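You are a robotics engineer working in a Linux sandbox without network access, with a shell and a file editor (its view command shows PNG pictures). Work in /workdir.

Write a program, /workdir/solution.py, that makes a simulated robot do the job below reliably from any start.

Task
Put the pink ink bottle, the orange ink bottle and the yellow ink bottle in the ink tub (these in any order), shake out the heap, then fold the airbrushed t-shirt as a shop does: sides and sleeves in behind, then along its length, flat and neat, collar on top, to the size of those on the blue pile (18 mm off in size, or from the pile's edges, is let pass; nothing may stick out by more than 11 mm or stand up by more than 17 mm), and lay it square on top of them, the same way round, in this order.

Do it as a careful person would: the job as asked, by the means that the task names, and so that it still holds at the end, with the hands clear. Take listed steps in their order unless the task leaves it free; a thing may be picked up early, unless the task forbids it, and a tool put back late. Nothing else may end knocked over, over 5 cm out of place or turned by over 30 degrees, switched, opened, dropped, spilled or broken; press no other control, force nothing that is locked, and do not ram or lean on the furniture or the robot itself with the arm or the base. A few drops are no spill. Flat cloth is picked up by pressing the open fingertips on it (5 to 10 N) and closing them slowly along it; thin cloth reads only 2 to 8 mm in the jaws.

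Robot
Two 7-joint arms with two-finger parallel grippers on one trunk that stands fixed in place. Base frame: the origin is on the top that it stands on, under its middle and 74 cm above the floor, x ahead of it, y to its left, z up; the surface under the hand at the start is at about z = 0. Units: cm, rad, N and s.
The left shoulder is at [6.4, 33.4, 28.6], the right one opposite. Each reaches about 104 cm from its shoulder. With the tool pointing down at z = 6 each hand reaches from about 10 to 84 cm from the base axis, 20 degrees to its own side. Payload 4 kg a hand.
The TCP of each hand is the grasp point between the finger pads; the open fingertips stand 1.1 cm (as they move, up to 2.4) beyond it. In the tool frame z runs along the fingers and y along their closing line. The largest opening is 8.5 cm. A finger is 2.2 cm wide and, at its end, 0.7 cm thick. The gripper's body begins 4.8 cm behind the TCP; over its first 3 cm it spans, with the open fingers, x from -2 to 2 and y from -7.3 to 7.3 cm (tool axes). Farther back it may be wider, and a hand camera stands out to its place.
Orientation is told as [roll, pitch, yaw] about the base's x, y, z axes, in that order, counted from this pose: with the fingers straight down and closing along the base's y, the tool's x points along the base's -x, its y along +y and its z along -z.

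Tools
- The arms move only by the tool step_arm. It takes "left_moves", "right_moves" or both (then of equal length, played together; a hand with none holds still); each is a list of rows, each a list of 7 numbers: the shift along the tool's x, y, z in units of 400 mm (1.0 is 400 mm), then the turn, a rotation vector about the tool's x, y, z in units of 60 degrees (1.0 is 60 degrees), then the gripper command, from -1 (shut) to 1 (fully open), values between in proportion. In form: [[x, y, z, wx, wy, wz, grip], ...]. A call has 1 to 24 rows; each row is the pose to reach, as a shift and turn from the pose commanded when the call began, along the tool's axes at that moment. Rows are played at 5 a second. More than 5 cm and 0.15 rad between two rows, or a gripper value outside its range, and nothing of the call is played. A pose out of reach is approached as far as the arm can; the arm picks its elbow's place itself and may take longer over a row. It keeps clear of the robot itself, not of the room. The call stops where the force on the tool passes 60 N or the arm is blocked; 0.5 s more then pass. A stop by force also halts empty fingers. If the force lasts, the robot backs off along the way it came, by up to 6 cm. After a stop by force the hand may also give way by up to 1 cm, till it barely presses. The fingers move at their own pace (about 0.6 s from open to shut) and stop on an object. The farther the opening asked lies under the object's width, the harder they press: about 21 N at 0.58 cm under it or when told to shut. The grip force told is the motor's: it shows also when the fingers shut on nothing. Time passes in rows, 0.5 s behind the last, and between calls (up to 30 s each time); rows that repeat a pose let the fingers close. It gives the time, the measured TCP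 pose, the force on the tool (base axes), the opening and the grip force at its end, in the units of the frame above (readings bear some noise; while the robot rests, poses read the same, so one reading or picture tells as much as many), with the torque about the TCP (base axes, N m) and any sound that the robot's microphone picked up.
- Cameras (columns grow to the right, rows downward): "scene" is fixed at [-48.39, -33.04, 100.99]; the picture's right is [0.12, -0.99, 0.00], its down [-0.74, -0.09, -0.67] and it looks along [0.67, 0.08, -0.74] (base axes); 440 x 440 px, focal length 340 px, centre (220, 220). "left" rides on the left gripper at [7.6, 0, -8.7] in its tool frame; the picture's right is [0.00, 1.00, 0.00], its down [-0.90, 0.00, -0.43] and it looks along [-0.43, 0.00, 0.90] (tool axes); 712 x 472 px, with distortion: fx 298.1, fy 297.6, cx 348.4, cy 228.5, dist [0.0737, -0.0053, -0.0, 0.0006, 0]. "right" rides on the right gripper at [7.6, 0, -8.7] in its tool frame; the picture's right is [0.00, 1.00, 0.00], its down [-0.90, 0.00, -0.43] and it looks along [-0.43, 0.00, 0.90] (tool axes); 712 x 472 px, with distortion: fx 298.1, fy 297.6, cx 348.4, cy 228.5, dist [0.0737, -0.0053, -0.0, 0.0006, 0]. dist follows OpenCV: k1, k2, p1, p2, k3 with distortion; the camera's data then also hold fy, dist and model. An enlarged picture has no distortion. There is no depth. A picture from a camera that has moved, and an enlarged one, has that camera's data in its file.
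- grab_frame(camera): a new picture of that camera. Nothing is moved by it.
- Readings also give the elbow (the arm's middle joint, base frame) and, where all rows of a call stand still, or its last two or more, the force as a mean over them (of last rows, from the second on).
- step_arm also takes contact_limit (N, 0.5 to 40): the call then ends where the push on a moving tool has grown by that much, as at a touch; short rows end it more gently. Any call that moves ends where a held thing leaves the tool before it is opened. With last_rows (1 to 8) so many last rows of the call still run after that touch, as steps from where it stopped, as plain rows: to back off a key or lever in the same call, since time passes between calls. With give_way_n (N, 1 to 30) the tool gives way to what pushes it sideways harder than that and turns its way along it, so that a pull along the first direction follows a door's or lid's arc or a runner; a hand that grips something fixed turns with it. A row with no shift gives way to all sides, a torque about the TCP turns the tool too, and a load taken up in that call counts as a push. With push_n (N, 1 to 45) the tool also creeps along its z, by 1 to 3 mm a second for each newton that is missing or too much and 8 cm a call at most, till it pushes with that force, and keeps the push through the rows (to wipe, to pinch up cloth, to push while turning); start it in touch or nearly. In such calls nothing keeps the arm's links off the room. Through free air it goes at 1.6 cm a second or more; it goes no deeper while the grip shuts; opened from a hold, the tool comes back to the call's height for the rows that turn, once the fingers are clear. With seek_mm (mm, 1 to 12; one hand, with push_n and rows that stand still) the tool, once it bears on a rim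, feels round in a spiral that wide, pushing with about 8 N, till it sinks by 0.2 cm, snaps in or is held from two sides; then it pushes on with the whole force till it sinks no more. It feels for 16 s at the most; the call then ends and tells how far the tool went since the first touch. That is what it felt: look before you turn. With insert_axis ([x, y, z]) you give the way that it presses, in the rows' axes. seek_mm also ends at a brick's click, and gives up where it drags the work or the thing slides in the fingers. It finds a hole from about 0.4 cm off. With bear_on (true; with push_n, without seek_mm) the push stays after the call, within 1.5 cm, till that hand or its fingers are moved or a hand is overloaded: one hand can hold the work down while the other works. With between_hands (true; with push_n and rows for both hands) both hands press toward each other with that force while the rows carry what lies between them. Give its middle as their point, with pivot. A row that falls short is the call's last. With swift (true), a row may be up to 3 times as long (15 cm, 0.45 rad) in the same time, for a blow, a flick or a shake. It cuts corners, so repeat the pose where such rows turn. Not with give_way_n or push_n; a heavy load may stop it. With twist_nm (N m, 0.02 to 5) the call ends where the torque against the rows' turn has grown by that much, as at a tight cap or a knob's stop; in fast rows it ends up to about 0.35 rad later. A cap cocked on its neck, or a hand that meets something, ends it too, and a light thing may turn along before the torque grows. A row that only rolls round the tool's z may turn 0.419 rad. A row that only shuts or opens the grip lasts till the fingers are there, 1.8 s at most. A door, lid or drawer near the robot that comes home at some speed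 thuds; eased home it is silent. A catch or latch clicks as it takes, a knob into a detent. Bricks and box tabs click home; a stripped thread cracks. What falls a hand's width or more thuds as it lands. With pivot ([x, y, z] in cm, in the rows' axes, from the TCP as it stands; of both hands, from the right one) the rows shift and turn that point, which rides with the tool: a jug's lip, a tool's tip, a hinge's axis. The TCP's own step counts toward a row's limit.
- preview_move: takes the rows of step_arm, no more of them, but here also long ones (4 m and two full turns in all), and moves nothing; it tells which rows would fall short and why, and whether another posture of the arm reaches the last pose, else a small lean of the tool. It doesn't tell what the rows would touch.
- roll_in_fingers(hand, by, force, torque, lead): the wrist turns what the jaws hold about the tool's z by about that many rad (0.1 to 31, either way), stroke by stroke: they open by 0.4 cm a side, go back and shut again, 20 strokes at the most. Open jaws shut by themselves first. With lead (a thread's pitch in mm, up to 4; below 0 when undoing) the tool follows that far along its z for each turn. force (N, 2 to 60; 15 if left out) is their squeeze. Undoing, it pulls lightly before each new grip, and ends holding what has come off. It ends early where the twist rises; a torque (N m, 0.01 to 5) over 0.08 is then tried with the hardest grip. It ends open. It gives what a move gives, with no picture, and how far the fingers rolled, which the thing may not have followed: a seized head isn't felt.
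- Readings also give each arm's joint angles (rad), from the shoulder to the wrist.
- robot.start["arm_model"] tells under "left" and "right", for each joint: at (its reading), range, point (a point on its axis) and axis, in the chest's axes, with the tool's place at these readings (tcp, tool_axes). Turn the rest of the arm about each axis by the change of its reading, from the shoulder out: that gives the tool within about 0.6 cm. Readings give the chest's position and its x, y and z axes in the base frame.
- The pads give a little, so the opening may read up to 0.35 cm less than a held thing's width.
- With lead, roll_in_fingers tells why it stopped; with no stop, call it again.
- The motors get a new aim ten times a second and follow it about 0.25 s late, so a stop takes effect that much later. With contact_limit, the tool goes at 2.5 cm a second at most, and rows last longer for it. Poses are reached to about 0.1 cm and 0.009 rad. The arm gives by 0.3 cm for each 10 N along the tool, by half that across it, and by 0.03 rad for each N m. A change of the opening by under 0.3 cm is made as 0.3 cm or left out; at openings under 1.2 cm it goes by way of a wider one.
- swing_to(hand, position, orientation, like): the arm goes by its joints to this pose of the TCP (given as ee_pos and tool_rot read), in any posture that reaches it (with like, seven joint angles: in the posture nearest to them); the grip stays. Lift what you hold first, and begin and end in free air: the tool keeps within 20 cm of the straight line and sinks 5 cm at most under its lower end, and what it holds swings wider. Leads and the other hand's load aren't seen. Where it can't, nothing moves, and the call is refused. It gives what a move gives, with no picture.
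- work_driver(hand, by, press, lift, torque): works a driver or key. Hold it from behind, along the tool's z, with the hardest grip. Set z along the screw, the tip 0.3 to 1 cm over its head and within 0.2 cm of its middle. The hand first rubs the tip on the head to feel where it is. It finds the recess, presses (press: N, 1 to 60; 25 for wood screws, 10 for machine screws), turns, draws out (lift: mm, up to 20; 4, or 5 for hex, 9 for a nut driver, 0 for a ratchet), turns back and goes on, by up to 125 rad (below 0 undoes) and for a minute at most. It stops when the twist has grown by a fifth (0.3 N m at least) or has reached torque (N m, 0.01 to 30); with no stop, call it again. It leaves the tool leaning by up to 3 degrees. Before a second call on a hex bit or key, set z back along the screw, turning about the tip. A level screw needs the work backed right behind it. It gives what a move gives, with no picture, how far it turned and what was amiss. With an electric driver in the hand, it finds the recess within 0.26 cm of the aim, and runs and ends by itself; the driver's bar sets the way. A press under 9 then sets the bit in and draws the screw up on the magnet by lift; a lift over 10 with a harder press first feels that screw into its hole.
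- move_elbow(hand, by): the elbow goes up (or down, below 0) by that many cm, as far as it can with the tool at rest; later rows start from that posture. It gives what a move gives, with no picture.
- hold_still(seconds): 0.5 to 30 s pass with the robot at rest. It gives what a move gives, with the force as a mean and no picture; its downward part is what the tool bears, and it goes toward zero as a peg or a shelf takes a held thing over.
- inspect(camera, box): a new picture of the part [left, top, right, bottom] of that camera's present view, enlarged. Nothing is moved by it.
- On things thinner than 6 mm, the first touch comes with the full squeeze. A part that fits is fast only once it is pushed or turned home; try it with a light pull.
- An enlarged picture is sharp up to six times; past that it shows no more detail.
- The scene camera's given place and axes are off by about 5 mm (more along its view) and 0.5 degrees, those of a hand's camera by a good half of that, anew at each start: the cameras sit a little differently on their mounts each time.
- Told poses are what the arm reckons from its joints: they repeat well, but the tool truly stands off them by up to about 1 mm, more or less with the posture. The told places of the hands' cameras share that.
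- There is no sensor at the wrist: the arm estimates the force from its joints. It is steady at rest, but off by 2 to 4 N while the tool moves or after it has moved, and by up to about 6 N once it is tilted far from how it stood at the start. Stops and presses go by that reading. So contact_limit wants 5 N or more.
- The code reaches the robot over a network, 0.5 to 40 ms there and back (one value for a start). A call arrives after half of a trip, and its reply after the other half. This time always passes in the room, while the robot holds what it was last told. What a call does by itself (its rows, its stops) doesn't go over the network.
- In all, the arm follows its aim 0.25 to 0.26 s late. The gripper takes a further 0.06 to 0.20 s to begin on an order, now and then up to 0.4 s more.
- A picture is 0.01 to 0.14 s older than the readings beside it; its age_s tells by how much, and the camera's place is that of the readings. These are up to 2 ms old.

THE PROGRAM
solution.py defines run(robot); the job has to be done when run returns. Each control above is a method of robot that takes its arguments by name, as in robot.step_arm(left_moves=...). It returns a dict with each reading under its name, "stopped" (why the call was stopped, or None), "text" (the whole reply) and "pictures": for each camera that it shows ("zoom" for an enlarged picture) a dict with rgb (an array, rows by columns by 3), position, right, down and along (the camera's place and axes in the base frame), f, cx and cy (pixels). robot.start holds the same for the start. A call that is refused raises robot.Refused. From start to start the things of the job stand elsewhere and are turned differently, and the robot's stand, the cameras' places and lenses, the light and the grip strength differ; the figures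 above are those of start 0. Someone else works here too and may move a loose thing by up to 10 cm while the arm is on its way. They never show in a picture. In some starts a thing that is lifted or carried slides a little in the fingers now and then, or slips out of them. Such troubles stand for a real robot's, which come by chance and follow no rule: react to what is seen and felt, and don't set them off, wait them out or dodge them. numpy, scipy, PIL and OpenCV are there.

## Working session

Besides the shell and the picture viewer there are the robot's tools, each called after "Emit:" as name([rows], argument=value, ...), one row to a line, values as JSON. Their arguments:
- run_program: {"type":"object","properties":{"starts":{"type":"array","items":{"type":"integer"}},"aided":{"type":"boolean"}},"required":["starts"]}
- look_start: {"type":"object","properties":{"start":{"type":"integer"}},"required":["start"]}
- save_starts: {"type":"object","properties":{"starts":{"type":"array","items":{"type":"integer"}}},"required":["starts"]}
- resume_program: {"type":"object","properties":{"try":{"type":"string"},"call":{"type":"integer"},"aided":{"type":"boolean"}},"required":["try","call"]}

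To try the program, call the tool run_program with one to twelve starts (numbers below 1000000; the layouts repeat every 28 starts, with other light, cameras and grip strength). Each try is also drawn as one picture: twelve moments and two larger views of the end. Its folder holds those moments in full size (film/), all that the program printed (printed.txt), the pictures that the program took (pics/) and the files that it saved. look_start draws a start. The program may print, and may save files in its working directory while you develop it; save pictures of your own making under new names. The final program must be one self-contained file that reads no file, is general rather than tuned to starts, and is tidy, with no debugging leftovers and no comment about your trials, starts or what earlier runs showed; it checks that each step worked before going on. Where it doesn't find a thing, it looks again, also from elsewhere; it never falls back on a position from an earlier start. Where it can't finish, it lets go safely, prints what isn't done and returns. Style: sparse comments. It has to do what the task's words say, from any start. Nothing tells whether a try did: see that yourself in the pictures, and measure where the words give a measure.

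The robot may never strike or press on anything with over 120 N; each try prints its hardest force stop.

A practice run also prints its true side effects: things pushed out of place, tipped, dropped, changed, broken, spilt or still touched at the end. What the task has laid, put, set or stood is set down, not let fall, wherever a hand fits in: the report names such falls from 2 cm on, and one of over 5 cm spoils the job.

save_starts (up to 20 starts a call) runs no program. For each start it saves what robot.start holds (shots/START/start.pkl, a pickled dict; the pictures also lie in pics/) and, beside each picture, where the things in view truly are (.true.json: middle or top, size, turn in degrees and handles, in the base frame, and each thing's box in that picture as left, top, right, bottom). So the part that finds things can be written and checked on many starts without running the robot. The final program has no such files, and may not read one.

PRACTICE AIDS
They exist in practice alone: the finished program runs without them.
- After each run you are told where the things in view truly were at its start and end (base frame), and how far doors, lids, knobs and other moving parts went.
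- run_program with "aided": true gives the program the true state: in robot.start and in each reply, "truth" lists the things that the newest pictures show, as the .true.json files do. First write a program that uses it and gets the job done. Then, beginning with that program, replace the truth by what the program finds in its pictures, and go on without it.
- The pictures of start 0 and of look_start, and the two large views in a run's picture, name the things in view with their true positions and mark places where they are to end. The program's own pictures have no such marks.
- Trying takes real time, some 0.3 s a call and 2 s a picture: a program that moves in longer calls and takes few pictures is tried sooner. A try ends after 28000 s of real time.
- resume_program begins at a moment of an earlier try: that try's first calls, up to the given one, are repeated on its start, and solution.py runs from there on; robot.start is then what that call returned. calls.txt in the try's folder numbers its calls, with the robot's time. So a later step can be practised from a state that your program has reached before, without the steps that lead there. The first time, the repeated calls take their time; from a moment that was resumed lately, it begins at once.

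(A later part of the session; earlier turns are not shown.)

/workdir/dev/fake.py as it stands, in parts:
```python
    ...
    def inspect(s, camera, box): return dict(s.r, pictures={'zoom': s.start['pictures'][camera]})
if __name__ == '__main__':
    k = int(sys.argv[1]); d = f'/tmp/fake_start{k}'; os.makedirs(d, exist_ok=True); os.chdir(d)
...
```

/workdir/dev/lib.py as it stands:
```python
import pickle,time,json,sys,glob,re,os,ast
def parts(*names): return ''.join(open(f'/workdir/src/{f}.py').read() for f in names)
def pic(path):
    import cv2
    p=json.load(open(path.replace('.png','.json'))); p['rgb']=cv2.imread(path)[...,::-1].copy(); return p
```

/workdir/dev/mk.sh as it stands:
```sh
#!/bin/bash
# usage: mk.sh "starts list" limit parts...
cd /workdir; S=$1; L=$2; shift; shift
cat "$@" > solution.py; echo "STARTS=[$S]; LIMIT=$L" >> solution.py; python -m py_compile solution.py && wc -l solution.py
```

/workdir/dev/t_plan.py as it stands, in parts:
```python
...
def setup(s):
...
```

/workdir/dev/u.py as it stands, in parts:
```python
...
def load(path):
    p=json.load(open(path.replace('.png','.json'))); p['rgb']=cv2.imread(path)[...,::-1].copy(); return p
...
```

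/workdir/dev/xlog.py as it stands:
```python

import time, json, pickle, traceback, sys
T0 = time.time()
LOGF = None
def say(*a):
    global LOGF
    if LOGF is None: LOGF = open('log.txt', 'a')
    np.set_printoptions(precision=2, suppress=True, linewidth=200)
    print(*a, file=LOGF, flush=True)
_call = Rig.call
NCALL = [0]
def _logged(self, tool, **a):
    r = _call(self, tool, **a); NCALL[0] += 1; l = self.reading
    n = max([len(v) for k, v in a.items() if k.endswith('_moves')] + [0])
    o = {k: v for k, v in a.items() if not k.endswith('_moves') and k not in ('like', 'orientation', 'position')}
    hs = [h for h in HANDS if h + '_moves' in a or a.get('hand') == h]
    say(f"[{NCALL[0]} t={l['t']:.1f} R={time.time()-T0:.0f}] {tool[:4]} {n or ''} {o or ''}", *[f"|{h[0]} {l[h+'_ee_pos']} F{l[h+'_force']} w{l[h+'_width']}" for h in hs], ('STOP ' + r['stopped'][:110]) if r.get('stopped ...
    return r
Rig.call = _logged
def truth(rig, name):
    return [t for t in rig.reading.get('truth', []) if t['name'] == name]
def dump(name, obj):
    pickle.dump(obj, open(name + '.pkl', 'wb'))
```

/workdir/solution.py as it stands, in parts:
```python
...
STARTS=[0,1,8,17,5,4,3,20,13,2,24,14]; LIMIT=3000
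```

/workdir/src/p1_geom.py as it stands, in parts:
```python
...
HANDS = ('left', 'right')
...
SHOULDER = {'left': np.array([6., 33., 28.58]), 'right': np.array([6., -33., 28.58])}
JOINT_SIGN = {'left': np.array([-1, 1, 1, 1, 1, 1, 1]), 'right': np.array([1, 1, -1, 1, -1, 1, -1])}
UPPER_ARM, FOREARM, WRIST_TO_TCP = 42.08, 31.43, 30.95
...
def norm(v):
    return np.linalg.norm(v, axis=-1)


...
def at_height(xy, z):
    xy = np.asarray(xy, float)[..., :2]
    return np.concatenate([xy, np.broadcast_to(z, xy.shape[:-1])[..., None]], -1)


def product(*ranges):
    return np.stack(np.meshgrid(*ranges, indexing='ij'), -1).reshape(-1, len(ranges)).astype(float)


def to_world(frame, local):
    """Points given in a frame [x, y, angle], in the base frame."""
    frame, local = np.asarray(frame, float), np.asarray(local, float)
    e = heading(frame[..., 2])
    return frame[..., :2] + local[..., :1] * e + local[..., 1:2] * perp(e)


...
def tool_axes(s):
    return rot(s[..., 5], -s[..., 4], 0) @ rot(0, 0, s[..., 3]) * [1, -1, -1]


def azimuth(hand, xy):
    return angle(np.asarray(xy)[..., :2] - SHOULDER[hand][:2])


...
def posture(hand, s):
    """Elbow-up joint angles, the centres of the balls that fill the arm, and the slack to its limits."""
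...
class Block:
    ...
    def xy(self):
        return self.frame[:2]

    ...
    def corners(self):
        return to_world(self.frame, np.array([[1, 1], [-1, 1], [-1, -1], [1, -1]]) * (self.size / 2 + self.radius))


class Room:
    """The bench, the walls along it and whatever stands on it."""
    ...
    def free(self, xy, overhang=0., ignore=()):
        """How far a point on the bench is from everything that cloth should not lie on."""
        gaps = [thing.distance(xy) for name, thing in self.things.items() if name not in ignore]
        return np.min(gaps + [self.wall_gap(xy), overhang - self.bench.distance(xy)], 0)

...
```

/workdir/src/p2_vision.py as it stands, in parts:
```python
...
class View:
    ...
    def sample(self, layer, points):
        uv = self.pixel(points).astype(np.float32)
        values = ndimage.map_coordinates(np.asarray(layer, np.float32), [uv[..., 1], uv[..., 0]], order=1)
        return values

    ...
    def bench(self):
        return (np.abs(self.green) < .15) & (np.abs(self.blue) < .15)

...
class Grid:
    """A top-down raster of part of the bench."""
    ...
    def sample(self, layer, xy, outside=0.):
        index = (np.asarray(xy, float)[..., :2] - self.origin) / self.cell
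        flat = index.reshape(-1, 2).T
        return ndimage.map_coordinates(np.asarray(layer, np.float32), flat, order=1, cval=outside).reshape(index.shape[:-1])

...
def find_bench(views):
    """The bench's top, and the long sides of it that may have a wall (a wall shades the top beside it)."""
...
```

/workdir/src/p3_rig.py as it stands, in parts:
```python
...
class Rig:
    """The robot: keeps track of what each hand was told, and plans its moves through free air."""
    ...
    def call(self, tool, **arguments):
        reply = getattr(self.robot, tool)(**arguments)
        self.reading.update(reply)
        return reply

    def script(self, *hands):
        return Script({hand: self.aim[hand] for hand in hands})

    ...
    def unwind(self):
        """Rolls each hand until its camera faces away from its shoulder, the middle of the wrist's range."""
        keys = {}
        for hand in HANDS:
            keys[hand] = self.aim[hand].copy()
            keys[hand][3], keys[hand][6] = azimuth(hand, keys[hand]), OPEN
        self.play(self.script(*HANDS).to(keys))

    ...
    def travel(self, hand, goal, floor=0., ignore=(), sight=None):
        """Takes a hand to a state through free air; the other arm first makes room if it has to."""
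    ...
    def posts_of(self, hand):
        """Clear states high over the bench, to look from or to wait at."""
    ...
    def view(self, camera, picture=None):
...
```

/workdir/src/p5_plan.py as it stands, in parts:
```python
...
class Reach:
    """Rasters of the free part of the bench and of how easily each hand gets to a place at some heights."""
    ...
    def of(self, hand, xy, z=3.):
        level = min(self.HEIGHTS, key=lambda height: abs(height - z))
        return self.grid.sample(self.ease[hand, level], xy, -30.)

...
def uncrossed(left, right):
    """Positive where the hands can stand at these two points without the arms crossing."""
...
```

View /workdir/dev/t.png

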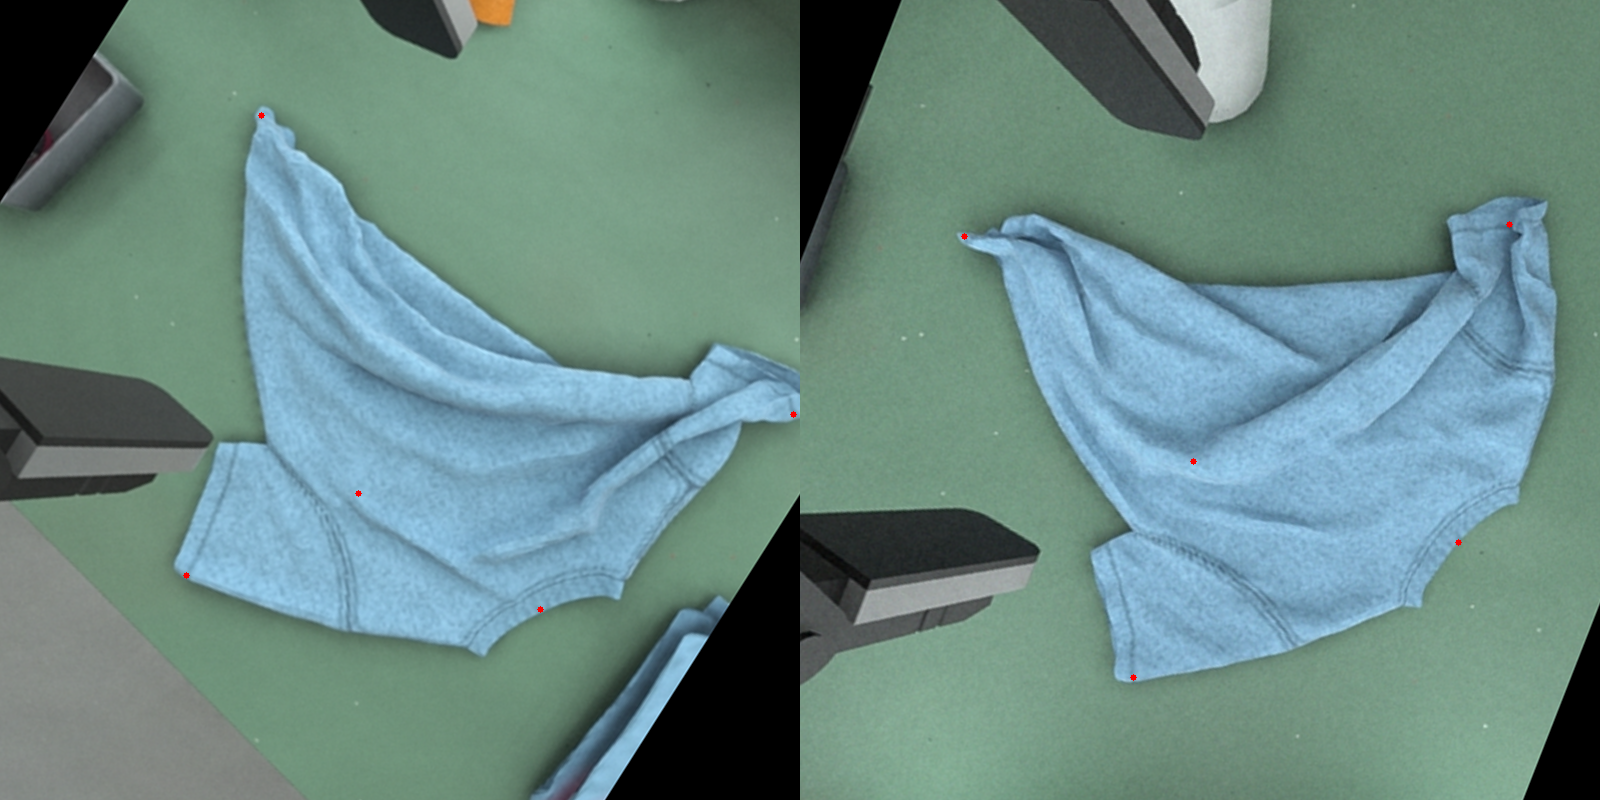

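View /workdir/dev/t2.png

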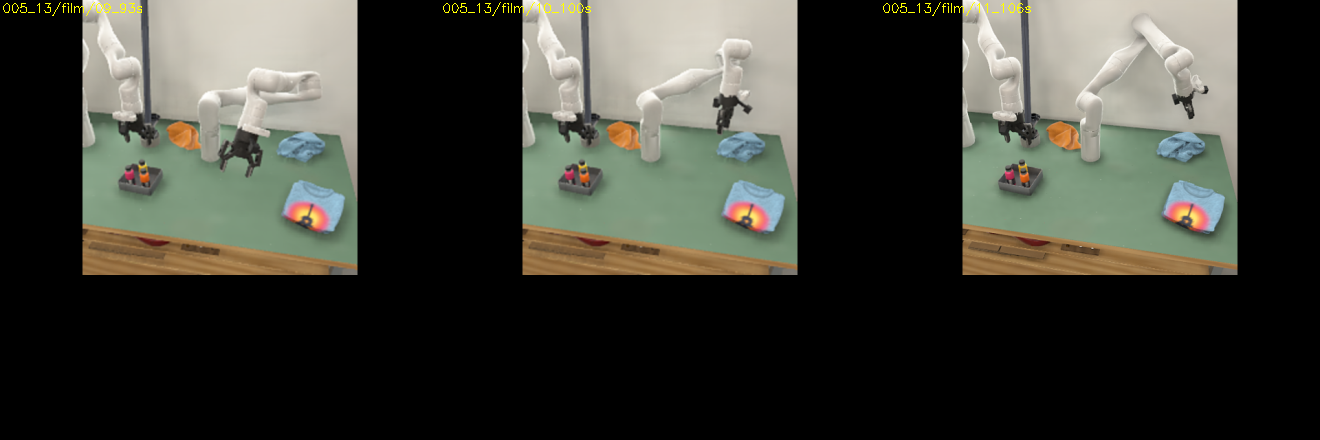

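```bash
cd /workdir; cat > dev/e4.py <<'E'

def run(robot):
    try: main(robot)
    except Exception: say(traceback.format_exc()); print(traceback.format_exc()[-300:])
def main(robot):
    import os
    k = int(os.getcwd().split('start')[-1]); rng = np.random.default_rng(k)
    rig = Rig(robot); data = []
    views = [rig.view(c, robot.start['pictures'][c]) for c in ('scene', 'left', 'right')]
    rig.room = Room(*find_bench(views))
    play = rig.play
    def logged(script, **o):
        for h, rows in script.rows.items():
            for i in range(0, len(rows), 8):
                s = rig.script(h); s.rows[h] = rows[i:i + 8]
                q0, a0 = rig.reading[h + '_joint angles'], rig.aim[h].copy()
                r = play(s, **o)
                data.append((h, a0, s.rows[h], q0, rig.reading[h + '_joint angles'], rig.reading[h + '_elbow'], r))
                if r: return r
    rig.play = logged
    rig.unwind()
    for n in range(30):
        h = HANDS[n % 2]; posts = rig.posts_of(h); posts = posts[(posts[:, 2] < 55) & (np.abs(azimuth(h, posts)) < 1.3)]
        try: rig.travel(h, posts[rng.integers(len(posts))])
        except Failed as e: say(e)
        model = posture(h, rig.aim[h])
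        say(h, 'q', np.array(rig.reading[h + '_joint angles']), 'model', model[0], 'elbow', rig.reading[h + '_elbow'], model[1][4])
        if k != STARTS[0]:
            up = model[1][4][2] - rig.reading[h + '_elbow'][2]
            try:
                r = rig.call('move_elbow', hand=h, by=float(max(up, .5)) + (0 if k == STARTS[1] else 5))
                say('   after', round(up, 1), np.array(rig.reading[h + '_joint angles']), rig.reading[h + '_elbow'], r['text'][:150].replace('\n', ' ') if n < 3 else '')
            except robot.Refused as e: say('refused', e)
        if n == 5:
            say(rig.call('preview_move', left_moves=[[.3, .2, 0, 0, 0, 1., 1]])['text'])
    dump('data', data)
E
dev/mk.sh "8,5,1" 3000 src/p1_geom.py src/p2_vision.py src/p3_rig.py dev/xlog.py dev/e4.py
```

```text
765 solution.py
```

Emit:
run_program(starts=[8,5,1])

```text
start 8: the program ran to its end; ended at 174 s after 84 calls; force stops 0; side effects: none; picture: runs/006_start8/film.png
truly, at the start (base frame, cm): pink ink bottle middle [10.4, -11.3, 5.0], turned -115.0 degrees; ink tub inside top [19.1, 6.6, 0.4], turned -96.0 degrees; orange ink bottle middle [18.5, -13.2, 5.0], turned -112.0 degrees; yellow ink bottle middle [29.0, -12.3, 5.0], turned -120.0 degrees; airbrushed t-shirt middle [57.2, -70.4, 3.2], its own corners (two of the hem, then the upper outer ends) [[61.4, -74.9, 0.2], [57.1, -68.7, 0.1], [58.5, -59.3, 0.8], [63.9, -67.1, 1.3]], the middle of its top edge [58.7, -58.4, 0.4], 19% lying open; folded t-shirt middle [17.4, -69.9, 3.1], turned -87.0 degrees; polishing cloth middle [59.2, -5.0, 2.0], its own corners [[59.3, -6.1, 0.1], [63.7, 4.1, 0.1], [61.5, 3.0, 3.8], [50.2, -18.0, 0.1]], 29% lying open; folded t-shirt middle [18.4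, -69.3, 1.0], turned -90.0 degrees
truly, at the end (base frame, cm): pink ink bottle middle [10.4, -11.3, 5.0], turned -115.0 degrees; ink tub inside top [19.1, 6.6, 0.4], turned -96.0 degrees; orange ink bottle middle [18.5, -13.2, 5.0], turned -112.0 degrees; yellow ink bottle middle [29.0, -12.3, 5.0], turned -120.0 degrees; airbrushed t-shirt middle [57.2, -70.4, 3.2], its own corners (two of the hem, then the upper outer ends) [[61.4, -74.9, 0.2], [57.1, -68.7, 0.1], [58.5, -59.3, 0.8], [63.9, -67.1, 1.3]], the middle of its top edge [58.7, -58.4, 0.4], 19% lying open; polishing cloth middle [59.2, -5.0, 2.0], its own corners [[59.3, -6.1, 0.1], [63.7, 4.1, 0.1], [61.5, 3.0, 3.8], [50.2, -18.0, 0.1]], 29% lying open

start 5: the program ran to its end; ended at 244 s after 129 calls; force stops 0; side effects: none; picture: runs/006_start5/film.png
truly, at the start (base frame, cm): pink ink bottle middle [9.4, -10.9, 5.0], turned -70.0 degrees; ink tub inside top [19.9, 3.9, 0.4], turned -92.0 degrees; orange ink bottle middle [19.4, -14.4, 5.0], turned -121.0 degrees; yellow ink bottle middle [27.6, -11.3, 5.0], turned -114.0 degrees; airbrushed t-shirt middle [46.7, -73.3, 3.2], its own corners (two of the hem, then the upper outer ends) [[49.4, -78.9, 0.2], [47.1, -71.7, 0.1], [51.3, -63.1, 0.8], [54.1, -72.1, 1.3]], the middle of its top edge [51.7, -62.3, 0.4], 19% lying open; polishing cloth middle [59.2, -5.0, 2.0], its own corners [[59.3, -6.1, 0.1], [63.7, 4.1, 0.1], [61.5, 3.0, 3.8], [50.2, -18.0, 0.1]], 29% lying open; ink tub middle [19.9, 3.9, 2.3], turned -92.0 degrees; folded t-shirt middle [22.5, -71.0, 3.1], turned -93.0 degrees; folded t-shirt middle [23.4, -71.0, 1.0], turned -96.0 degrees
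truly, at the end (base frame, cm): pink ink bottle middle [9.4, -10.9, 5.0], turned -70.0 degrees; ink tub inside top [19.9, 3.9, 0.4], turned -92.0 degrees; orange ink bottle middle [19.4, -14.4, 5.0], turned -121.0 degrees; yellow ink bottle middle [27.6, -11.3, 5.0], turned -114.0 degrees; airbrushed t-shirt middle [46.7, -73.3, 3.2], its own corners (two of the hem, then the upper outer ends) [[49.4, -78.9, 0.2], [47.1, -71.7, 0.1], [51.3, -63.1, 0.8], [54.1, -72.1, 1.3]], the middle of its top edge [51.7, -62.3, 0.4], 19% lying open; ink tub middle [19.9, 3.9, 2.3], turned -92.0 degrees; polishing cloth middle [59.2, -5.0, 2.0], its own corners [[59.3, -6.1, 0.1], [63.7, 4.1, 0.1], [61.5, 3.0, 3.8], [50.2, -18.0, 0.1]], 29% lying open

start 1: the program ran to its end; ended at 247 s after 133 calls; force stops 0; side effects: none; picture: runs/006_start1/film.png
truly, at the start (base frame, cm): pink ink bottle middle [6.7, -20.0, 5.0], turned -115.0 degrees; ink tub inside top [20.4, -5.1, 0.4], turned -57.0 degrees; orange ink bottle middle [19.4, -21.4, 5.0], turned -106.0 degrees; yellow ink bottle middle [25.5, -20.4, 5.0], turned -106.0 degrees; airbrushed t-shirt middle [58.0, -77.7, 3.2], its own corners (two of the hem, then the upper outer ends) [[62.6, -81.8, 0.2], [57.8, -75.9, 0.1], [58.4, -66.4, 0.8], [64.4, -73.8, 1.3]], the middle of its top edge [58.5, -65.5, 0.4], 19% lying open; polishing cloth middle [59.2, -15.0, 2.0], its own corners [[59.3, -16.1, 0.1], [63.7, -5.9, 0.1], [61.5, -7.0, 3.8], [50.2, -28.0, 0.1]], 29% lying open; folded t-shirt middle [21.9, -79.9, 3.1], turned -89.0 degrees; folded t-shirt middle [22.8, -79.5, 1.0], turned -92.0 degrees; ink tub middle [20.4, -5.1, 2.3], turned -57.0 degrees
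truly, at the end (base frame, cm): pink ink bottle middle [6.7, -20.0, 5.0], turned -115.0 degrees; ink tub inside top [20.4, -5.1, 0.4], turned -57.0 degrees; orange ink bottle middle [19.4, -21.4, 5.0], turned -106.0 degrees; yellow ink bottle middle [25.5, -20.4, 5.0], turned -106.0 degrees; airbrushed t-shirt middle [58.0, -77.7, 3.2], its own corners (two of the hem, then the upper outer ends) [[62.6, -81.8, 0.2], [57.8, -75.9, 0.1], [58.4, -66.4, 0.8], [64.4, -73.8, 1.3]], the middle of its top edge [58.5, -65.5, 0.4], 19% lying open; ink tub middle [20.4, -5.1, 2.3], turned -57.0 degrees
```

```bash
cd /workdir; grep -v '^\[' runs/006_start8/log.txt | cut -c1-200 | head -22; grep -A1 -e move runs/006_start5/log.txt | grep -v '^--' | cut -c1-240 | head -14;  grep -B2 -A1 -e move runs/006_start1/log.txt | grep -v '^--' | cut -c1-190 | sed -n 13,32p
```

```text
left q [ 0.72 -0.26  0.86  1.84  0.68  0.55 -0.58] model [-0.4  -0.13  0.    1.81 -0.    0.45  0.  ] elbow [-1.31, 40.41, 69.39] [ 1.16 30.96 70.33]
right q [-1.03  0.58 -0.56  0.65 -0.1   1.57  0.79] model [-0.83  0.53  0.    0.67 -0.47  1.61  0.93] elbow [17.09, -52.81, 64.02] [ 20.35 -48.78  64.85]
left q [ 0.84 -0.13 -0.32  1.65  0.62  1.13 -1.3 ] model [ 1.24 -0.13 -0.    1.66  0.69  1.17 -1.37] elbow [2.69, 37.6, 70.29] [ 4.24 38.08 70.32]
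right q [-1.07 -0.7  -1.94  1.57 -0.76  0.27  1.28] model [ 1.42  0.43 -0.    1.6   1.37  0.54 -0.47] elbow [-8.5, -9.7, 60.5] [  8.58 -15.51  66.76]
left q [ 0.99  0.17 -0.34  1.58  1.08  0.75 -1.69] model [ 1.28  0.15 -0.    1.6   1.    0.7  -1.65] elbow [10.19, 27.59, 70.09] [ 7.8  27.05 70.2 ]
right q [-1.33  0.55 -0.68  1.76 -0.54  0.36 -0.11] model [-0.86  0.44  0.    1.78 -1.13  0.6   0.34] elbow [10.5, -54.0, 64.8] [ 17.79 -46.71  66.58]
every row is in reach
left q [ 0.29  0.41  1.17  1.49 -0.95  1.45 -0.06] model [-0.48  0.27  0.    1.47 -0.54  1.17 -0.36] elbow [22.93, 28.9, 66.91] [15.78 38.14 69.18]
right q [ 0.4   0.53 -0.74  1.13  0.45  1.23 -1.87] model [ 0.8   0.43 -0.    1.15 -0.    1.16 -1.6 ] elbow [25.39, -25.51, 65.21] [ 18.25 -20.41  66.82]
left q [ 1.13  1.06  1.75  2.35 -2.14  0.64  0.07] model [ 0.16  0.33 -0.    2.32  2.1   0.76  2.4 ] elbow [23.0, 0.09, 48.5] [19.51 30.79 68.37]
right q [-0.29  0.65 -1.86  1.44  0.58  1.05  0.37] model [ 0.67  0.07 -0.    1.47 -0.65  1.09  1.28] elbow [29.49, -41.39, 62.51] [  8.36 -31.11  70.55]
the left arm finds no clear way
left q [ 1.13  1.06  1.74  2.35 -2.14  0.64  0.07] model [ 0.16  0.33 -0.    2.32  2.1   0.76  2.4 ] elbow [23.1, 0.1, 48.49] [19.51 30.79 68.37]
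right q [-1.12  0.3  -1.41  1.45  1.06  1.34 -0.73] model [-0.07  0.07  0.    1.47  0.66  1.09 -0.49] elbow [10.21, -44.22, 68.91] [  9.   -33.22  70.55]
left q [ 0.7   0.6   0.8   1.42 -0.02  1.18  1.58] model [ 0.24  0.52 -0.    1.4   0.43  1.25  1.21] elbow [24.91, 17.89, 63.0] [26.31 28.02 65.1 ]
right q [-1.33  0.41 -1.79  1.28  0.62  1.57 -0.48] model [-0.2   0.01  0.    1.31  0.    1.42 -0.  ] elbow [8.52, -48.89, 67.52] [  6.48 -33.1   70.66]
left q [ 1.43  0.77  1.31  1.26 -0.57  0.83 -0.51] model [ 0.82  0.52 -0.    1.23  0.69  0.86 -1.33] elbow [11.21, 3.69, 58.3] [20.32 17.8  65.11]
right q [-1.57  0.7  -2.31  1.63  1.14  1.57  0.68] model [-0.4  -0.2   0.    1.65  0.    0.99  1.6 ] elbow [4.5, -59.71, 61.1] [ -1.55 -29.81  69.85]
left q [2.4  0.48 1.21 2.07 0.18 0.23 0.45] model [ 1.53  0.28 -0.    2.05  1.25  0.6  -0.54] elbow [-8.11, 18.91, 65.7] [ 6.51 21.41 69.03]
right q [-1.99  0.51 -1.98  2.28  1.6   1.44 -0.81] model [-0.48 -0.14  0.    2.3   1.45  0.77 -0.76] elbow [-3.51, -50.89, 65.49] [  0.94 -30.36  70.27]
left q [ 2.39 -0.06  2.01  1.68  0.46  1.5   0.37] model [ 0.37  0.05 -0.    1.66  0.41  1.5   0.38] elbow [8.29, 33.09, 70.61] [ 7.93 32.24 70.61]
right q [-1.73  0.94 -2.38  2.14  0.83  0.97 -0.83] model [-0.65 -0.28  0.    2.16 -0.86  1.07  1.01] elbow [-0.91, -66.2, 53.6] [ -3.27 -25.96  69.02]
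[9 t=18.0 R=18] move  {'hand': 'left', 'by': 0.8142256809460093} |l [45.73, 49.75, 37.98] F[0.4, 0.3, 0.7] w8.53 
   after 0.8 [0.45 0.29 0.78 1.43 0.2  1.44 0.69] [17.7, 28.09, 68.71] t: 18.0 left_ee_pos: [45.73, 49.75, 37.98] left_tool_rot: [-0.356, -0.213, 2.775] left_force: [0.4, 0.3, 0.7] left_torque: [-0.14, 0.01, 0.0] left_wid
[14 t=27.8 R=27] move  {'hand': 'right', 'by': 0.9845162040637803} |r [54.72, 17.16, 38.06] F[0.8, -1.2, 2.7] w8.53 
   after 1.0 [ 0.51  0.75 -0.27  0.69 -0.26  1.36  1.73] [31.21, -19.49, 59.5] t: 27.8 left_ee_pos: [45.73, 49.74, 37.98] left_tool_rot: [-0.356, -0.213, 2.775] left_force: [0.4, 0.4, 0.7] left_torque: [-0.16, 0.01, 0.0] left_wid
[17 t=33.2 R=31] move  {'hand': 'left', 'by': 0.5} |l [21.57, -6.97, 37.93] F[-0.3, -0.1, -0.8] w8.53 
   after -0.0 [ 1.06  0.06  0.24  1.72 -0.57  1.18 -1.05] [7.7, 31.0, 70.6] t: 33.2 left_ee_pos: [21.57, -6.97, 37.93] left_tool_rot: [0.409, -0.401, -2.824] left_force: [-0.3, -0.1, -0.8] left_torque: [-0.1, 0.14, -0.1] left_
[21 t=39.8 R=37] move  {'hand': 'right', 'by': 0.6487509787241095} |r [54.77, 17.23, 37.95] F[1.7, -1.4, 1.6] w8.53 
   after 0.6 [ 0.3   0.47 -0.41  1.59 -1.16  0.37  1.18] [24.29, -28.01, 66.2] 
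[25 t=47.5 R=43] move  {'hand': 'left', 'by': 1.2867967705739147} |l [39.33, 26.23, 37.97] F[-0.1, -0.1, -0.1] w8.53 
   after 1.3 [ 0.86 -0.28  0.47  1.91  0.22  1.09  1.36] [-0.91, 41.9, 69.1] 
[28 t=52.5 R=48] move  {'hand': 'right', 'by': 0.5} |r [58.03, -32.97, 49.99] F[-2.4, -0.5, -0.9] w8.53 
   after 0.2 [ 0.66  0.29  0.58  1.09  0.28  1.45 -0.1 ] [16.01, -26.01, 68.92] 
[31 t=55.3 R=50] move  {'hand': 'left', 'by': 0.5159904634875119} |l [56.86, 43.4, 37.98] F[0.4, 0.5, 0.8] w8.53 
   after 0.5 [0.58 0.29 0.68 1.49 0.3  1.09 1.36] [16.71, 26.8, 68.8] 
[20 t=37.1 R=37] step 5  |r [24.74, 15.46, 37.97] F[-0.2, 2.3, 1.1] w8.52 
right q [ 1.31  0.48 -0.24  1.09  0.52  1.61 -1.91] model [ 1.44  0.47 -0.    1.09  0.41  1.58 -1.84] elbow [11.61, -14.4, 65.88] [  8.46 -14.15  66.12]
[21 t=38.0 R=38] move  {'hand': 'right', 'by': 5.5} |r [24.76, 15.43, 37.98] F[-0.4, 2.7, 1.8] w8.52 
   after 0.2 [ 1.33  0.48 -0.2   1.09  0.5   1.61 -1.9 ] [11.2, -14.39, 66.01] 
[27 t=50.9 R=51] step 3  |l [21.63, -7.09, 49.95] F[0.1, -3.2, -1.0] w8.52 
left q [ 1.59 -0.26 -0.09  1.97  1.02  0.87 -0.95] model [ 1.72 -0.26 -0.    1.97  1.05  0.91 -0.98] elbow [6.69, 43.71, 69.29] [ 7.55 43.59 69.28]
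[28 t=51.8 R=51] move  {'hand': 'left', 'by': 5.5} |l [21.61, -7.07, 49.95] F[0.5, -3.7, -0.6] w8.52 
   after -0.0 [ 1.67 -0.26 -0.03  1.97  1.04  0.89 -0.96] [7.5, 43.6, 69.3] 
[30 t=56.6 R=55] step 5  |r [38.96, -84.27, 38.12] F[-1.3, 2.8, 0.1] w8.52 
right q [-0.64  0.46  0.63  1.18 -0.36  1.2   1.03] model [-1.    0.43  0.    1.15 -0.    1.16  0.8 ] elbow [20.81, -44.8, 66.19] [ 15.41 -47.67  66.88]
[31 t=57.7 R=57] move  {'hand': 'right', 'by': 5.690467751198128} |r [38.98, -84.25, 38.12] F[-1.0, 2.8, -0.2] w8.52 
   after 0.7 [-0.7   0.44  0.52  1.17 -0.29  1.18  0.99] [19.58, -45.31, 66.48] 
[35 t=64.2 R=63] step 8  |l [48.83, 62.35, 37.94] F[-0.3, 0.4, 0.1] w8.52 
left q [ 0.25  0.34  1.21  1.5  -0.46  1.15  1.19] model [-0.6   0.21  0.    1.47  0.    1.07  0.8 ] elbow [20.18, 30.3, 68.09] [13.15 37.9  69.76]
[36 t=65.7 R=64] move  {'hand': 'left', 'by': 6.6669174626978105} |l [48.89, 62.3, 37.96] F[0.8, -0.8, -0.1] w8.52 
   after 1.7 [ 0.05  0.25  0.86  1.49 -0.28  1.1   1.04] [16.88, 33.2, 69.19] 
[40 t=75.8 R=75] step 8  |r [24.78, 15.42, 25.96] F[0.2, 1.7, -0.7] w8.52 
right q [ 1.44  0.28 -0.1   2.05  1.28  0.63 -0.56] model [ 1.53  0.28 -0.    2.05  1.26  0.6  -0.54] elbow [8.0, -21.5, 68.99] [  6.5  -21.42  69.03]
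[41 t=76.7 R=75] move  {'hand': 'right', 'by': 5.5} |r [24.9, 15.42, 25.94] F[0.2, 1.4, -0.5] w8.52 
   after 0.0 [ 1.49  0.28 -0.03  2.05  1.27  0.61 -0.55] [7.4, -21.49, 69.01] 
```

```bash
cd /workdir; cat > dev/t_ik.py <<'E'
import sys; sys.path.insert(0,'dev')
from lib import *
exec(parts('p1_geom'))
np.set_printoptions(precision=2,suppress=True,linewidth=200)
def rz(a): c,s=np.cos(a),np.sin(a); o=0*a; return np.stack([c,-s,o,s,c,o,o,o,o+1],-1).reshape(-1,3,3)
def ry(a): c,s=np.cos(a),np.sin(a); o=0*a; return np.stack([c,o,s,o,o+1,o,-s,o,c],-1).reshape(-1,3,3)
def fk(q):
    R=np.tile(np.eye(3),(len(q),1,1)); p=np.zeros((len(q),3)); ax=[];pt=[]
    for i in range(7):
        ax.append(R[:,:,2 if i%2==0 else 1]); pt.append(p)
        R=R@(rz if i%2==0 else ry)(q[:,i])
        if i==2: p=p+UPPER_ARM*R[:,:,2]; E=p
        if i==4: p=p+FOREARM*R[:,:,2]
    p=p+WRIST_TO_TCP*R[:,:,2]
    J=np.stack([np.concatenate([np.cross(a,p-c)/100,a],-1) for a,c in zip(ax,pt)],-1)
    return p,R,E,J
D=[]
for s in (8,5,1):
    D+=[(s,)+d for d in pickle.load(open(f'runs/006_start{s}/data.pkl','rb')) if not d[-1]]
H=[d[1] for d in D]; SG=np.array([JOINT_SIGN[h] for h in H]); SH=np.array([SHOULDER[h] for h in H])
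Q0=np.array([d[4] for d in D])*SG; Q1=np.array([d[5] for d in D])*SG; E1=np.array([d[6] for d in D])-SH
N=np.array([len(d[3]) for d in D]); ROWS=np.array([np.vstack([d[2],d[3]]+[d[3][-1]]*(8-len(d[3]))) for d in D])
p,R,E,J=fk(Q1); print(len(D),'fk err',norm(E-E1).mean(),norm(p+SH-ROWS[:,-1,:3]).mean(), np.abs(R-tool_axes(ROWS[:,-1])).max((1,2)).mean())
QS=np.array([pickle.load(open(f'shots/{d[0]}/start.pkl','rb'))[d[1]+'_joint angles'] for d in D])*SG
SUB=[(i,t) for i in range(8) for t in (.25,.5,.75,1.)]
TG=[(ROWS[:,i]*(1-t)+ROWS[:,i+1]*t) for i,t in SUB]; TR=[tool_axes(s) for s in TG]
def sim(w,null):
    q=Q0.copy()
    for (i,t),s,Rt in zip(SUB,TG,TR):
        p,R,E,J=fk(q)
        A=Rt@np.swapaxes(R,1,2); e=np.concatenate([(s[:,:3]-SH-p)/100,.5*np.stack([A[:,2,1]-A[:,1,2],A[:,0,2]-A[:,2,0],A[:,1,0]-A[:,0,1]],-1)],-1)
        Jw=J*w; P=np.swapaxes(Jw,1,2)@np.linalg.inv(Jw@np.swapaxes(J,1,2)+1e-5*np.eye(6))
        z=null(q)*(i<N)[:,None]
        q=q+(P@(e-(J@z[...,None])[...,0])[...,None])[...,0]+z
    return q
def err(q): return fk(q)[2]-E1
if __name__=='__main__':
    def rep(n,q): e=norm(err(q)); print(n,np.percentile(e,[50,75,90,98]))
    print('model', np.percentile(norm(np.array([posture(h,r[-1])[1][4] for h,r in zip(H,ROWS)])-SH-E1),[50,75,90,98]))
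    rep('pinv',sim(np.ones(7),lambda q:0*q))
    for k in (.01,.03,.1): rep(f'start {k}',sim(np.ones(7),lambda q:k*(QS-q))); rep(f'zero {k}',sim(np.ones(7),lambda q:-k*q))
    r=optimize.least_squares(lambda x:err(sim(np.exp(x[:7]),lambda q:x[7]*.01*(QS-q)-x[8:15]*.01*q)).ravel(),np.zeros(15),loss='cauchy',max_nfev=25)
    print(np.exp(r.x[:7]-r.x[0]),r.x[7:]); print(np.percentile(norm(r.fun.reshape(-1,3)),[50,75,90,98]))
E
python dev/t_ik.py; python -c "
import pickle;print([j['range'] for j in pickle.load(open('/workdir/shots/8/start.pkl','rb'))['arm_model']['left']['joints']])"
```

```text
283 fk err 0.8940409828199946 0.9554847748791091 1.762991235561533
model [ 4.56 10.63 21.39 31.38]
pinv [ 5.42 10.1  18.92 28.31]
start 0.01 [ 5.63 11.43 18.05 30.07]
zero 0.01 [ 5.95  9.87 15.76 26.24]
start 0.03 [ 6.05 13.97 21.78 31.98]
zero 0.03 [ 6.61 11.21 18.78 29.16]
start 0.1 [ 6.53 16.85 28.46 40.8 ]
zero 0.1 [ 7.27 13.97 22.99 32.3 ]
[ 1.    1.59  0.89  1.86  0.62  0.61 70.39] [-0.36  0.27 -1.42  0.63  0.   -0.52  0.86 -3.2 ]
[0.9  1.9  3.48 6.7 ]Traceback (most recent call last):
  File "<string>", line 2, in <module>
    import pickle;print([j['range'] for j in pickle.load(open('/workdir/shots/8/start.pkl','rb'))['arm_model']['left']['joints']])
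                                             ~~~~~~~~~~~~~~~~~~~~~~~~~~~~~~~~~~~~~~~~~~~~~~~~~~~~~~~~~~~~~~~~~~~~~~~~~^^^^^^^^^^
KeyError: 'joints'
```

```bash
cd /workdir; sed -i 's/return p,R,E,J/return p,R*[-1,-1,1],E,J/' dev/t_ik.py; python dev/t_ik.py; python -c "
import pickle;print(str(pickle.load(open('/workdir/shots/8/start.pkl','rb'))['arm_model']['left'])[:700])"
```

```text
283 fk err 0.8940409828199946 0.9554847748791091 0.0039039335508519973
model [ 4.56 10.63 21.39 31.38]
pinv [0.67 0.95 1.99 5.57]
start 0.01 [ 0.95  2.54  4.8  10.39]
zero 0.01 [ 1.17  2.76  4.98 13.86]
start 0.03 [ 1.61  5.05 10.2  18.08]
zero 0.03 [ 2.44  5.86  9.55 20.6 ]
start 0.1 [ 2.99  8.31 15.85 27.38]
zero 0.1 [ 4.28  8.54 13.85 26.15]
[1.   1.15 1.11 0.65 0.94 1.01 0.95] [ 0.05 -0.07 -0.48  0.25 -5.84 -0.25  0.23  0.04]
[0.68 0.94 1.7  4.79]
{'at': [0.69482, 0.6175, -0.17244, 0.79674, 0.10088, 1.73294, 2.32199], 'range': [[-3.05433, 3.05433], [-2.19911, 2.19911], [-3.05433, 3.05433], [0.03491, 2.53073], [-3.05433, 3.05433], [-2.04204, 2.04204], [-3.05433, 3.05433]], 'point': [[6.0, 33.0, -12.83], [6.34, 33.41, 0.0], [16.11, 26.1, 17.16], [25.0, 17.88, 34.37], [38.56, 2.42, 37.81], [45.69, -5.23, 39.53], [45.68, -5.25, 22.78]], 'axis': [[0.0, 0.0, -1.0], [0.6403, 0.7682, 0.0], [0.4448, -0.3707, 0.8153], [0.7382, 0.6672, -0.0994], [0.6735, -0.7212, 0.162], [0.7308, 0.6826, 0.0001], [0.0004, -0.0003, -1.0]], 'slides': [False, False, False, False, False, False, False], 'tcp': [45.69, -5.25, 8.58], 'tool_axes': [[-1.0, -0.0001, -0.00
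```

```bash
cd /workdir
cat > dev/t_feas.py <<'E'
import sys; sys.path.insert(0,'dev')
from lib import *
exec(open('dev/t_plan.py').read().split("if __name__")[0])
HALF=np.array([[0,0],[16.3,0],[16.5,29.8],[20.7,28.3],[26.8,37],[15,45.5],[6.9,49.3],[5.8,50.5],[0,49.2]])[:,::-1]-[25,0]
OUT=np.vstack([HALF,HALF[::-1]*[1,-1]])
FOOT=np.vstack([np.linspace(a,b,4) for a,b in zip(OUT,OUT[1:])]+[product([-15,-5,5,15],[-8,0,8])])
ims=[]
for s in [0,8,17,5,3,20,2,24,14]:
    rig=setup(s); room=rig.room; reach=Reach(room)
    g=Grid(room.bench.corners(),0,2.); xy=g.xy[room.free(g.xy)>14]
    F=np.concatenate([at_height(xy,a) for a in np.arange(36)*np.pi/18])
    fine=Grid(room.bench.corners(),12,1.)
    space=fine.sample(room.free(fine.xy),to_world(F[:,None],FOOT),-20.).min(1)
    F=F[space>0]; space=space[space>0]
    P=lambda u,v:to_world(F,[u-25,v])
    one=lambda p:np.maximum(reach.of('left',p),reach.of('right',p))
    side=np.min([np.maximum(*[np.minimum.reduce([np.minimum.reduce([reach.of('left',p),reach.of('right',q),uncrossed(p,q)]) for p,q in (pr[::o] for pr in ((P(2,14.5*k),P(36,24*k)),(P(2,6*k),P(36,-3*k))))]) for o in (1,-1)]) for k in (1,-1)],0)
    side1=np.min([one(P(u,v*k)) for k in (1,-1) for u,v in ((2,14.5),(36,24),(2,6),(36,3))],0)
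    length=np.maximum(*[np.minimum.reduce([np.minimum.reduce([reach.of('left',P(u,8*k)),reach.of('right',P(u,-8*k)),uncrossed(P(u,8*k),P(u,-8*k))]) for u in (2,25,47)]) for k in (1,-1)])
    def layok(u0,dirn,w,k):
        return np.minimum.reduce([np.minimum.reduce([reach.of('left',P(u0-dirn*b,w*k),z),reach.of('right',P(u0-dirn*b,-w*k),z),uncrossed(P(u0-dirn*b,w*k),P(u0-dirn*b,-w*k))]) for b,z in ((0,3),(24,25),(48,55))])
    lay={k:np.maximum(layok(44,1,14,k),layok(2,-1,14,k)) for k in (1,-1)}
    print(s,len(F),end=' ')
    for n,v in (('side2',side),('side1',side1),('len2',length),('lay+',lay[1]),('lay-',lay[-1])): print(n,(v>1).sum(),round(v.max(),1),end=' | ')
    im=np.zeros((240,492,3),np.uint8); T=lambda p:(rig.tab(p)*3).astype(np.int32)
    for n,b in room.things.items():
        if n in HANDS: cv2.circle(im,tuple(T(b.xy).tolist()),16,(255,255,255),-1)
        else: cv2.fillPoly(im,[T(b.corners())],(90,90,90))
    for k,c in ((1,(0,255,0)),(-1,(0,128,255))):
        tot=np.minimum.reduce([side,length,lay[k]]); t1=np.minimum(side1,lay[k])
        print('all',k,(tot>1).sum(),round(tot.max(),1),'single',(t1>1).sum(),end=' | ')
        i=(tot+.2*np.minimum(space,4)).argmax(); cv2.polylines(im,[T(to_world(F[i],OUT))],True,c,2)
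        i=(t1+.2*np.minimum(space,4)).argmax(); cv2.polylines(im,[T(to_world(F[i],OUT))],True,tuple(x//2 for x in c),1)
    print(); cv2.putText(im,str(s),(4,20),0,.7,(0,255,255),2); cv2.rectangle(im,(0,0),(491,239),(255,0,0),1); ims.append(im)
cv2.imwrite('dev/t.png',np.vstack([np.hstack(ims[i:i+3]) for i in (0,3,6)]))
E
python dev/t_feas.py
```

```text
0 1730 side2 43 3.7 | side1 64 3.7 | len2 0 -0.8 | lay+ 9 1.5 | lay- 3 1.5 | all 1 0 -2.7 single 0 | all -1 0 -3.0 single 0 | 
8 2140 side2 70 4.9 | side1 237 4.9 | len2 0 0.4 | lay+ 35 3.1 | lay- 14 2.9 | all 1 0 -0.9 single 6 | all -1 0 -3.5 single 9 | 
17 1677 side2 34 3.4 | side1 85 5.0 | len2 24 2.3 | lay+ 56 4.9 | lay- 21 2.7 | all 1 0 0.5 single 4 | all -1 0 -0.0 single 7 | 
5 2207 side2 91 5.1 | side1 257 5.1 | len2 0 -0.0 | lay+ 29 3.6 | lay- 13 2.9 | all 1 0 -1.1 single 4 | all -1 0 -3.3 single 11 | 
3 146 side2 2 2.0 | side1 3 2.0 | len2 0 -3.2 | lay+ 0 0.0 | lay- 0 -2.9 | all 1 0 -3.2 single 0 | all -1 0 -13.0 single 0 | 
20 190 side2 8 3.7 | side1 10 3.7 | len2 0 -2.9 | lay+ 0 -1.2 | lay- 0 -2.7 | all 1 0 -3.6 single 0 | all -1 0 -4.5 single 0 | 
2 3024 side2 2 1.1 | side1 2 1.1 | len2 0 -0.1 | lay+ 0 0.5 | lay- 0 -0.5 | all 1 0 -3.7 single 0 | all -1 0 -1.1 single 0 | 
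24 2089 side2 2 3.5 | side1 12 3.9 | len2 3 1.6 | lay+ 2 4.3 | lay- 21 5.9 | all 1 0 -2.6 single 1 | all -1 0 -0.5 single 1 | 
14 1611 side2 109 5.9 | side1 185 6.3 | len2 138 4.0 | lay+ 28 6.0 | lay- 120 6.9 | all 1 6 2.1 single 19 | all -1 12 2.6 single 63 | 
```

View /workdir/dev/t.png

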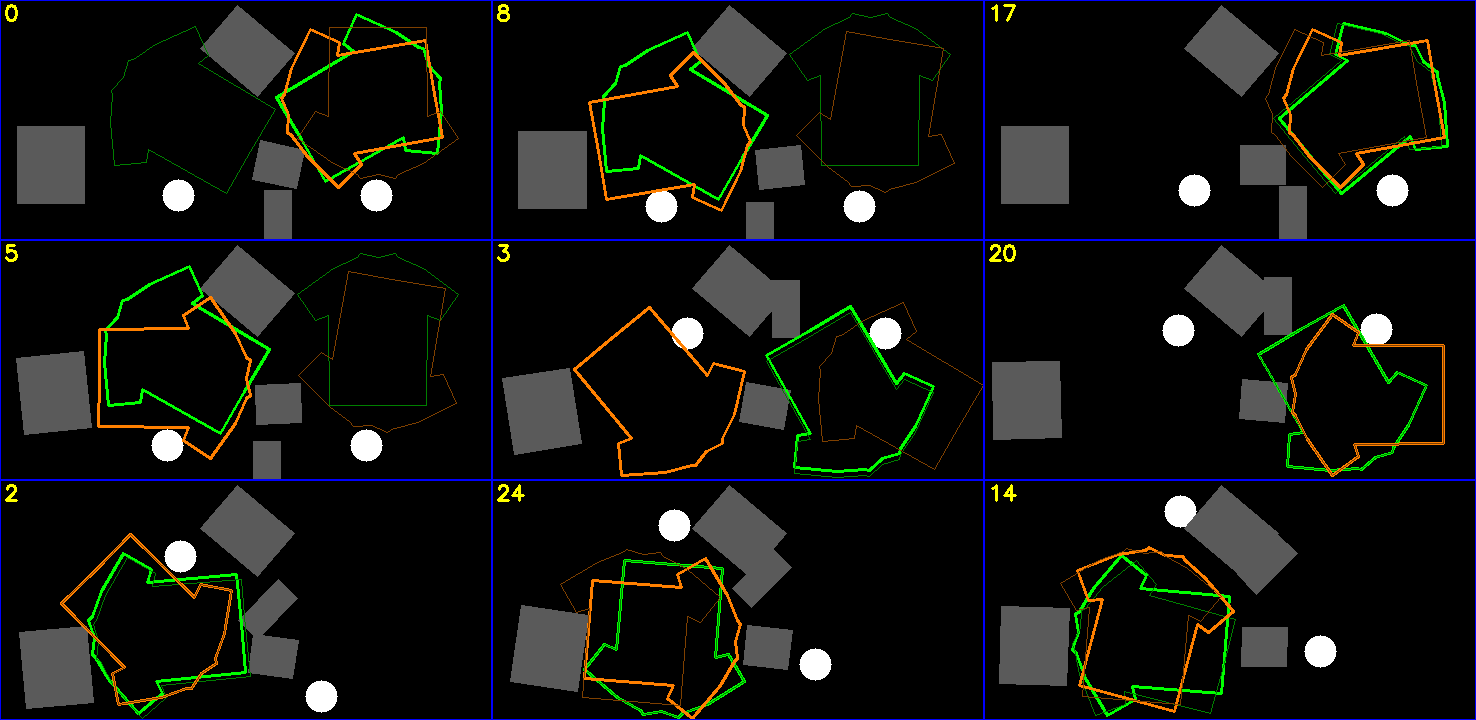

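```bash
cd /workdir
P=runs/005_start14/pics; Q=runs/005_start0/pics; ls $Q | grep png | head -24 | tr '\n' ' '; python - <<'E'
import cv2,numpy as np,glob
fs=['runs/005_start14/pics/'+f for f in ('007_right.png','011_right.png','026_zoom.png','029_left.png','034_left.png','053_left.png')]
ims=[cv2.resize(cv2.imread(f),(712,472)) for f in fs]
cv2.imwrite('dev/t.png',np.vstack([np.hstack(ims[i:i+2]) for i in (0,2,4)]))
E
```

```text
000_left.png 000_right.png 000_scene.png 003_left.png 004_right.png 006_left.png 009_left.png 011_right.png 014_left.png 017_right.png 018_right.png 019_zoom.png 021_left.png 026_left.png 027_scene.png 032_left.png 036_right.png 041_right.png 042_scene.png 047_right.png 051_left.png 056_left.png 057_scene.png 062_left.png 
```

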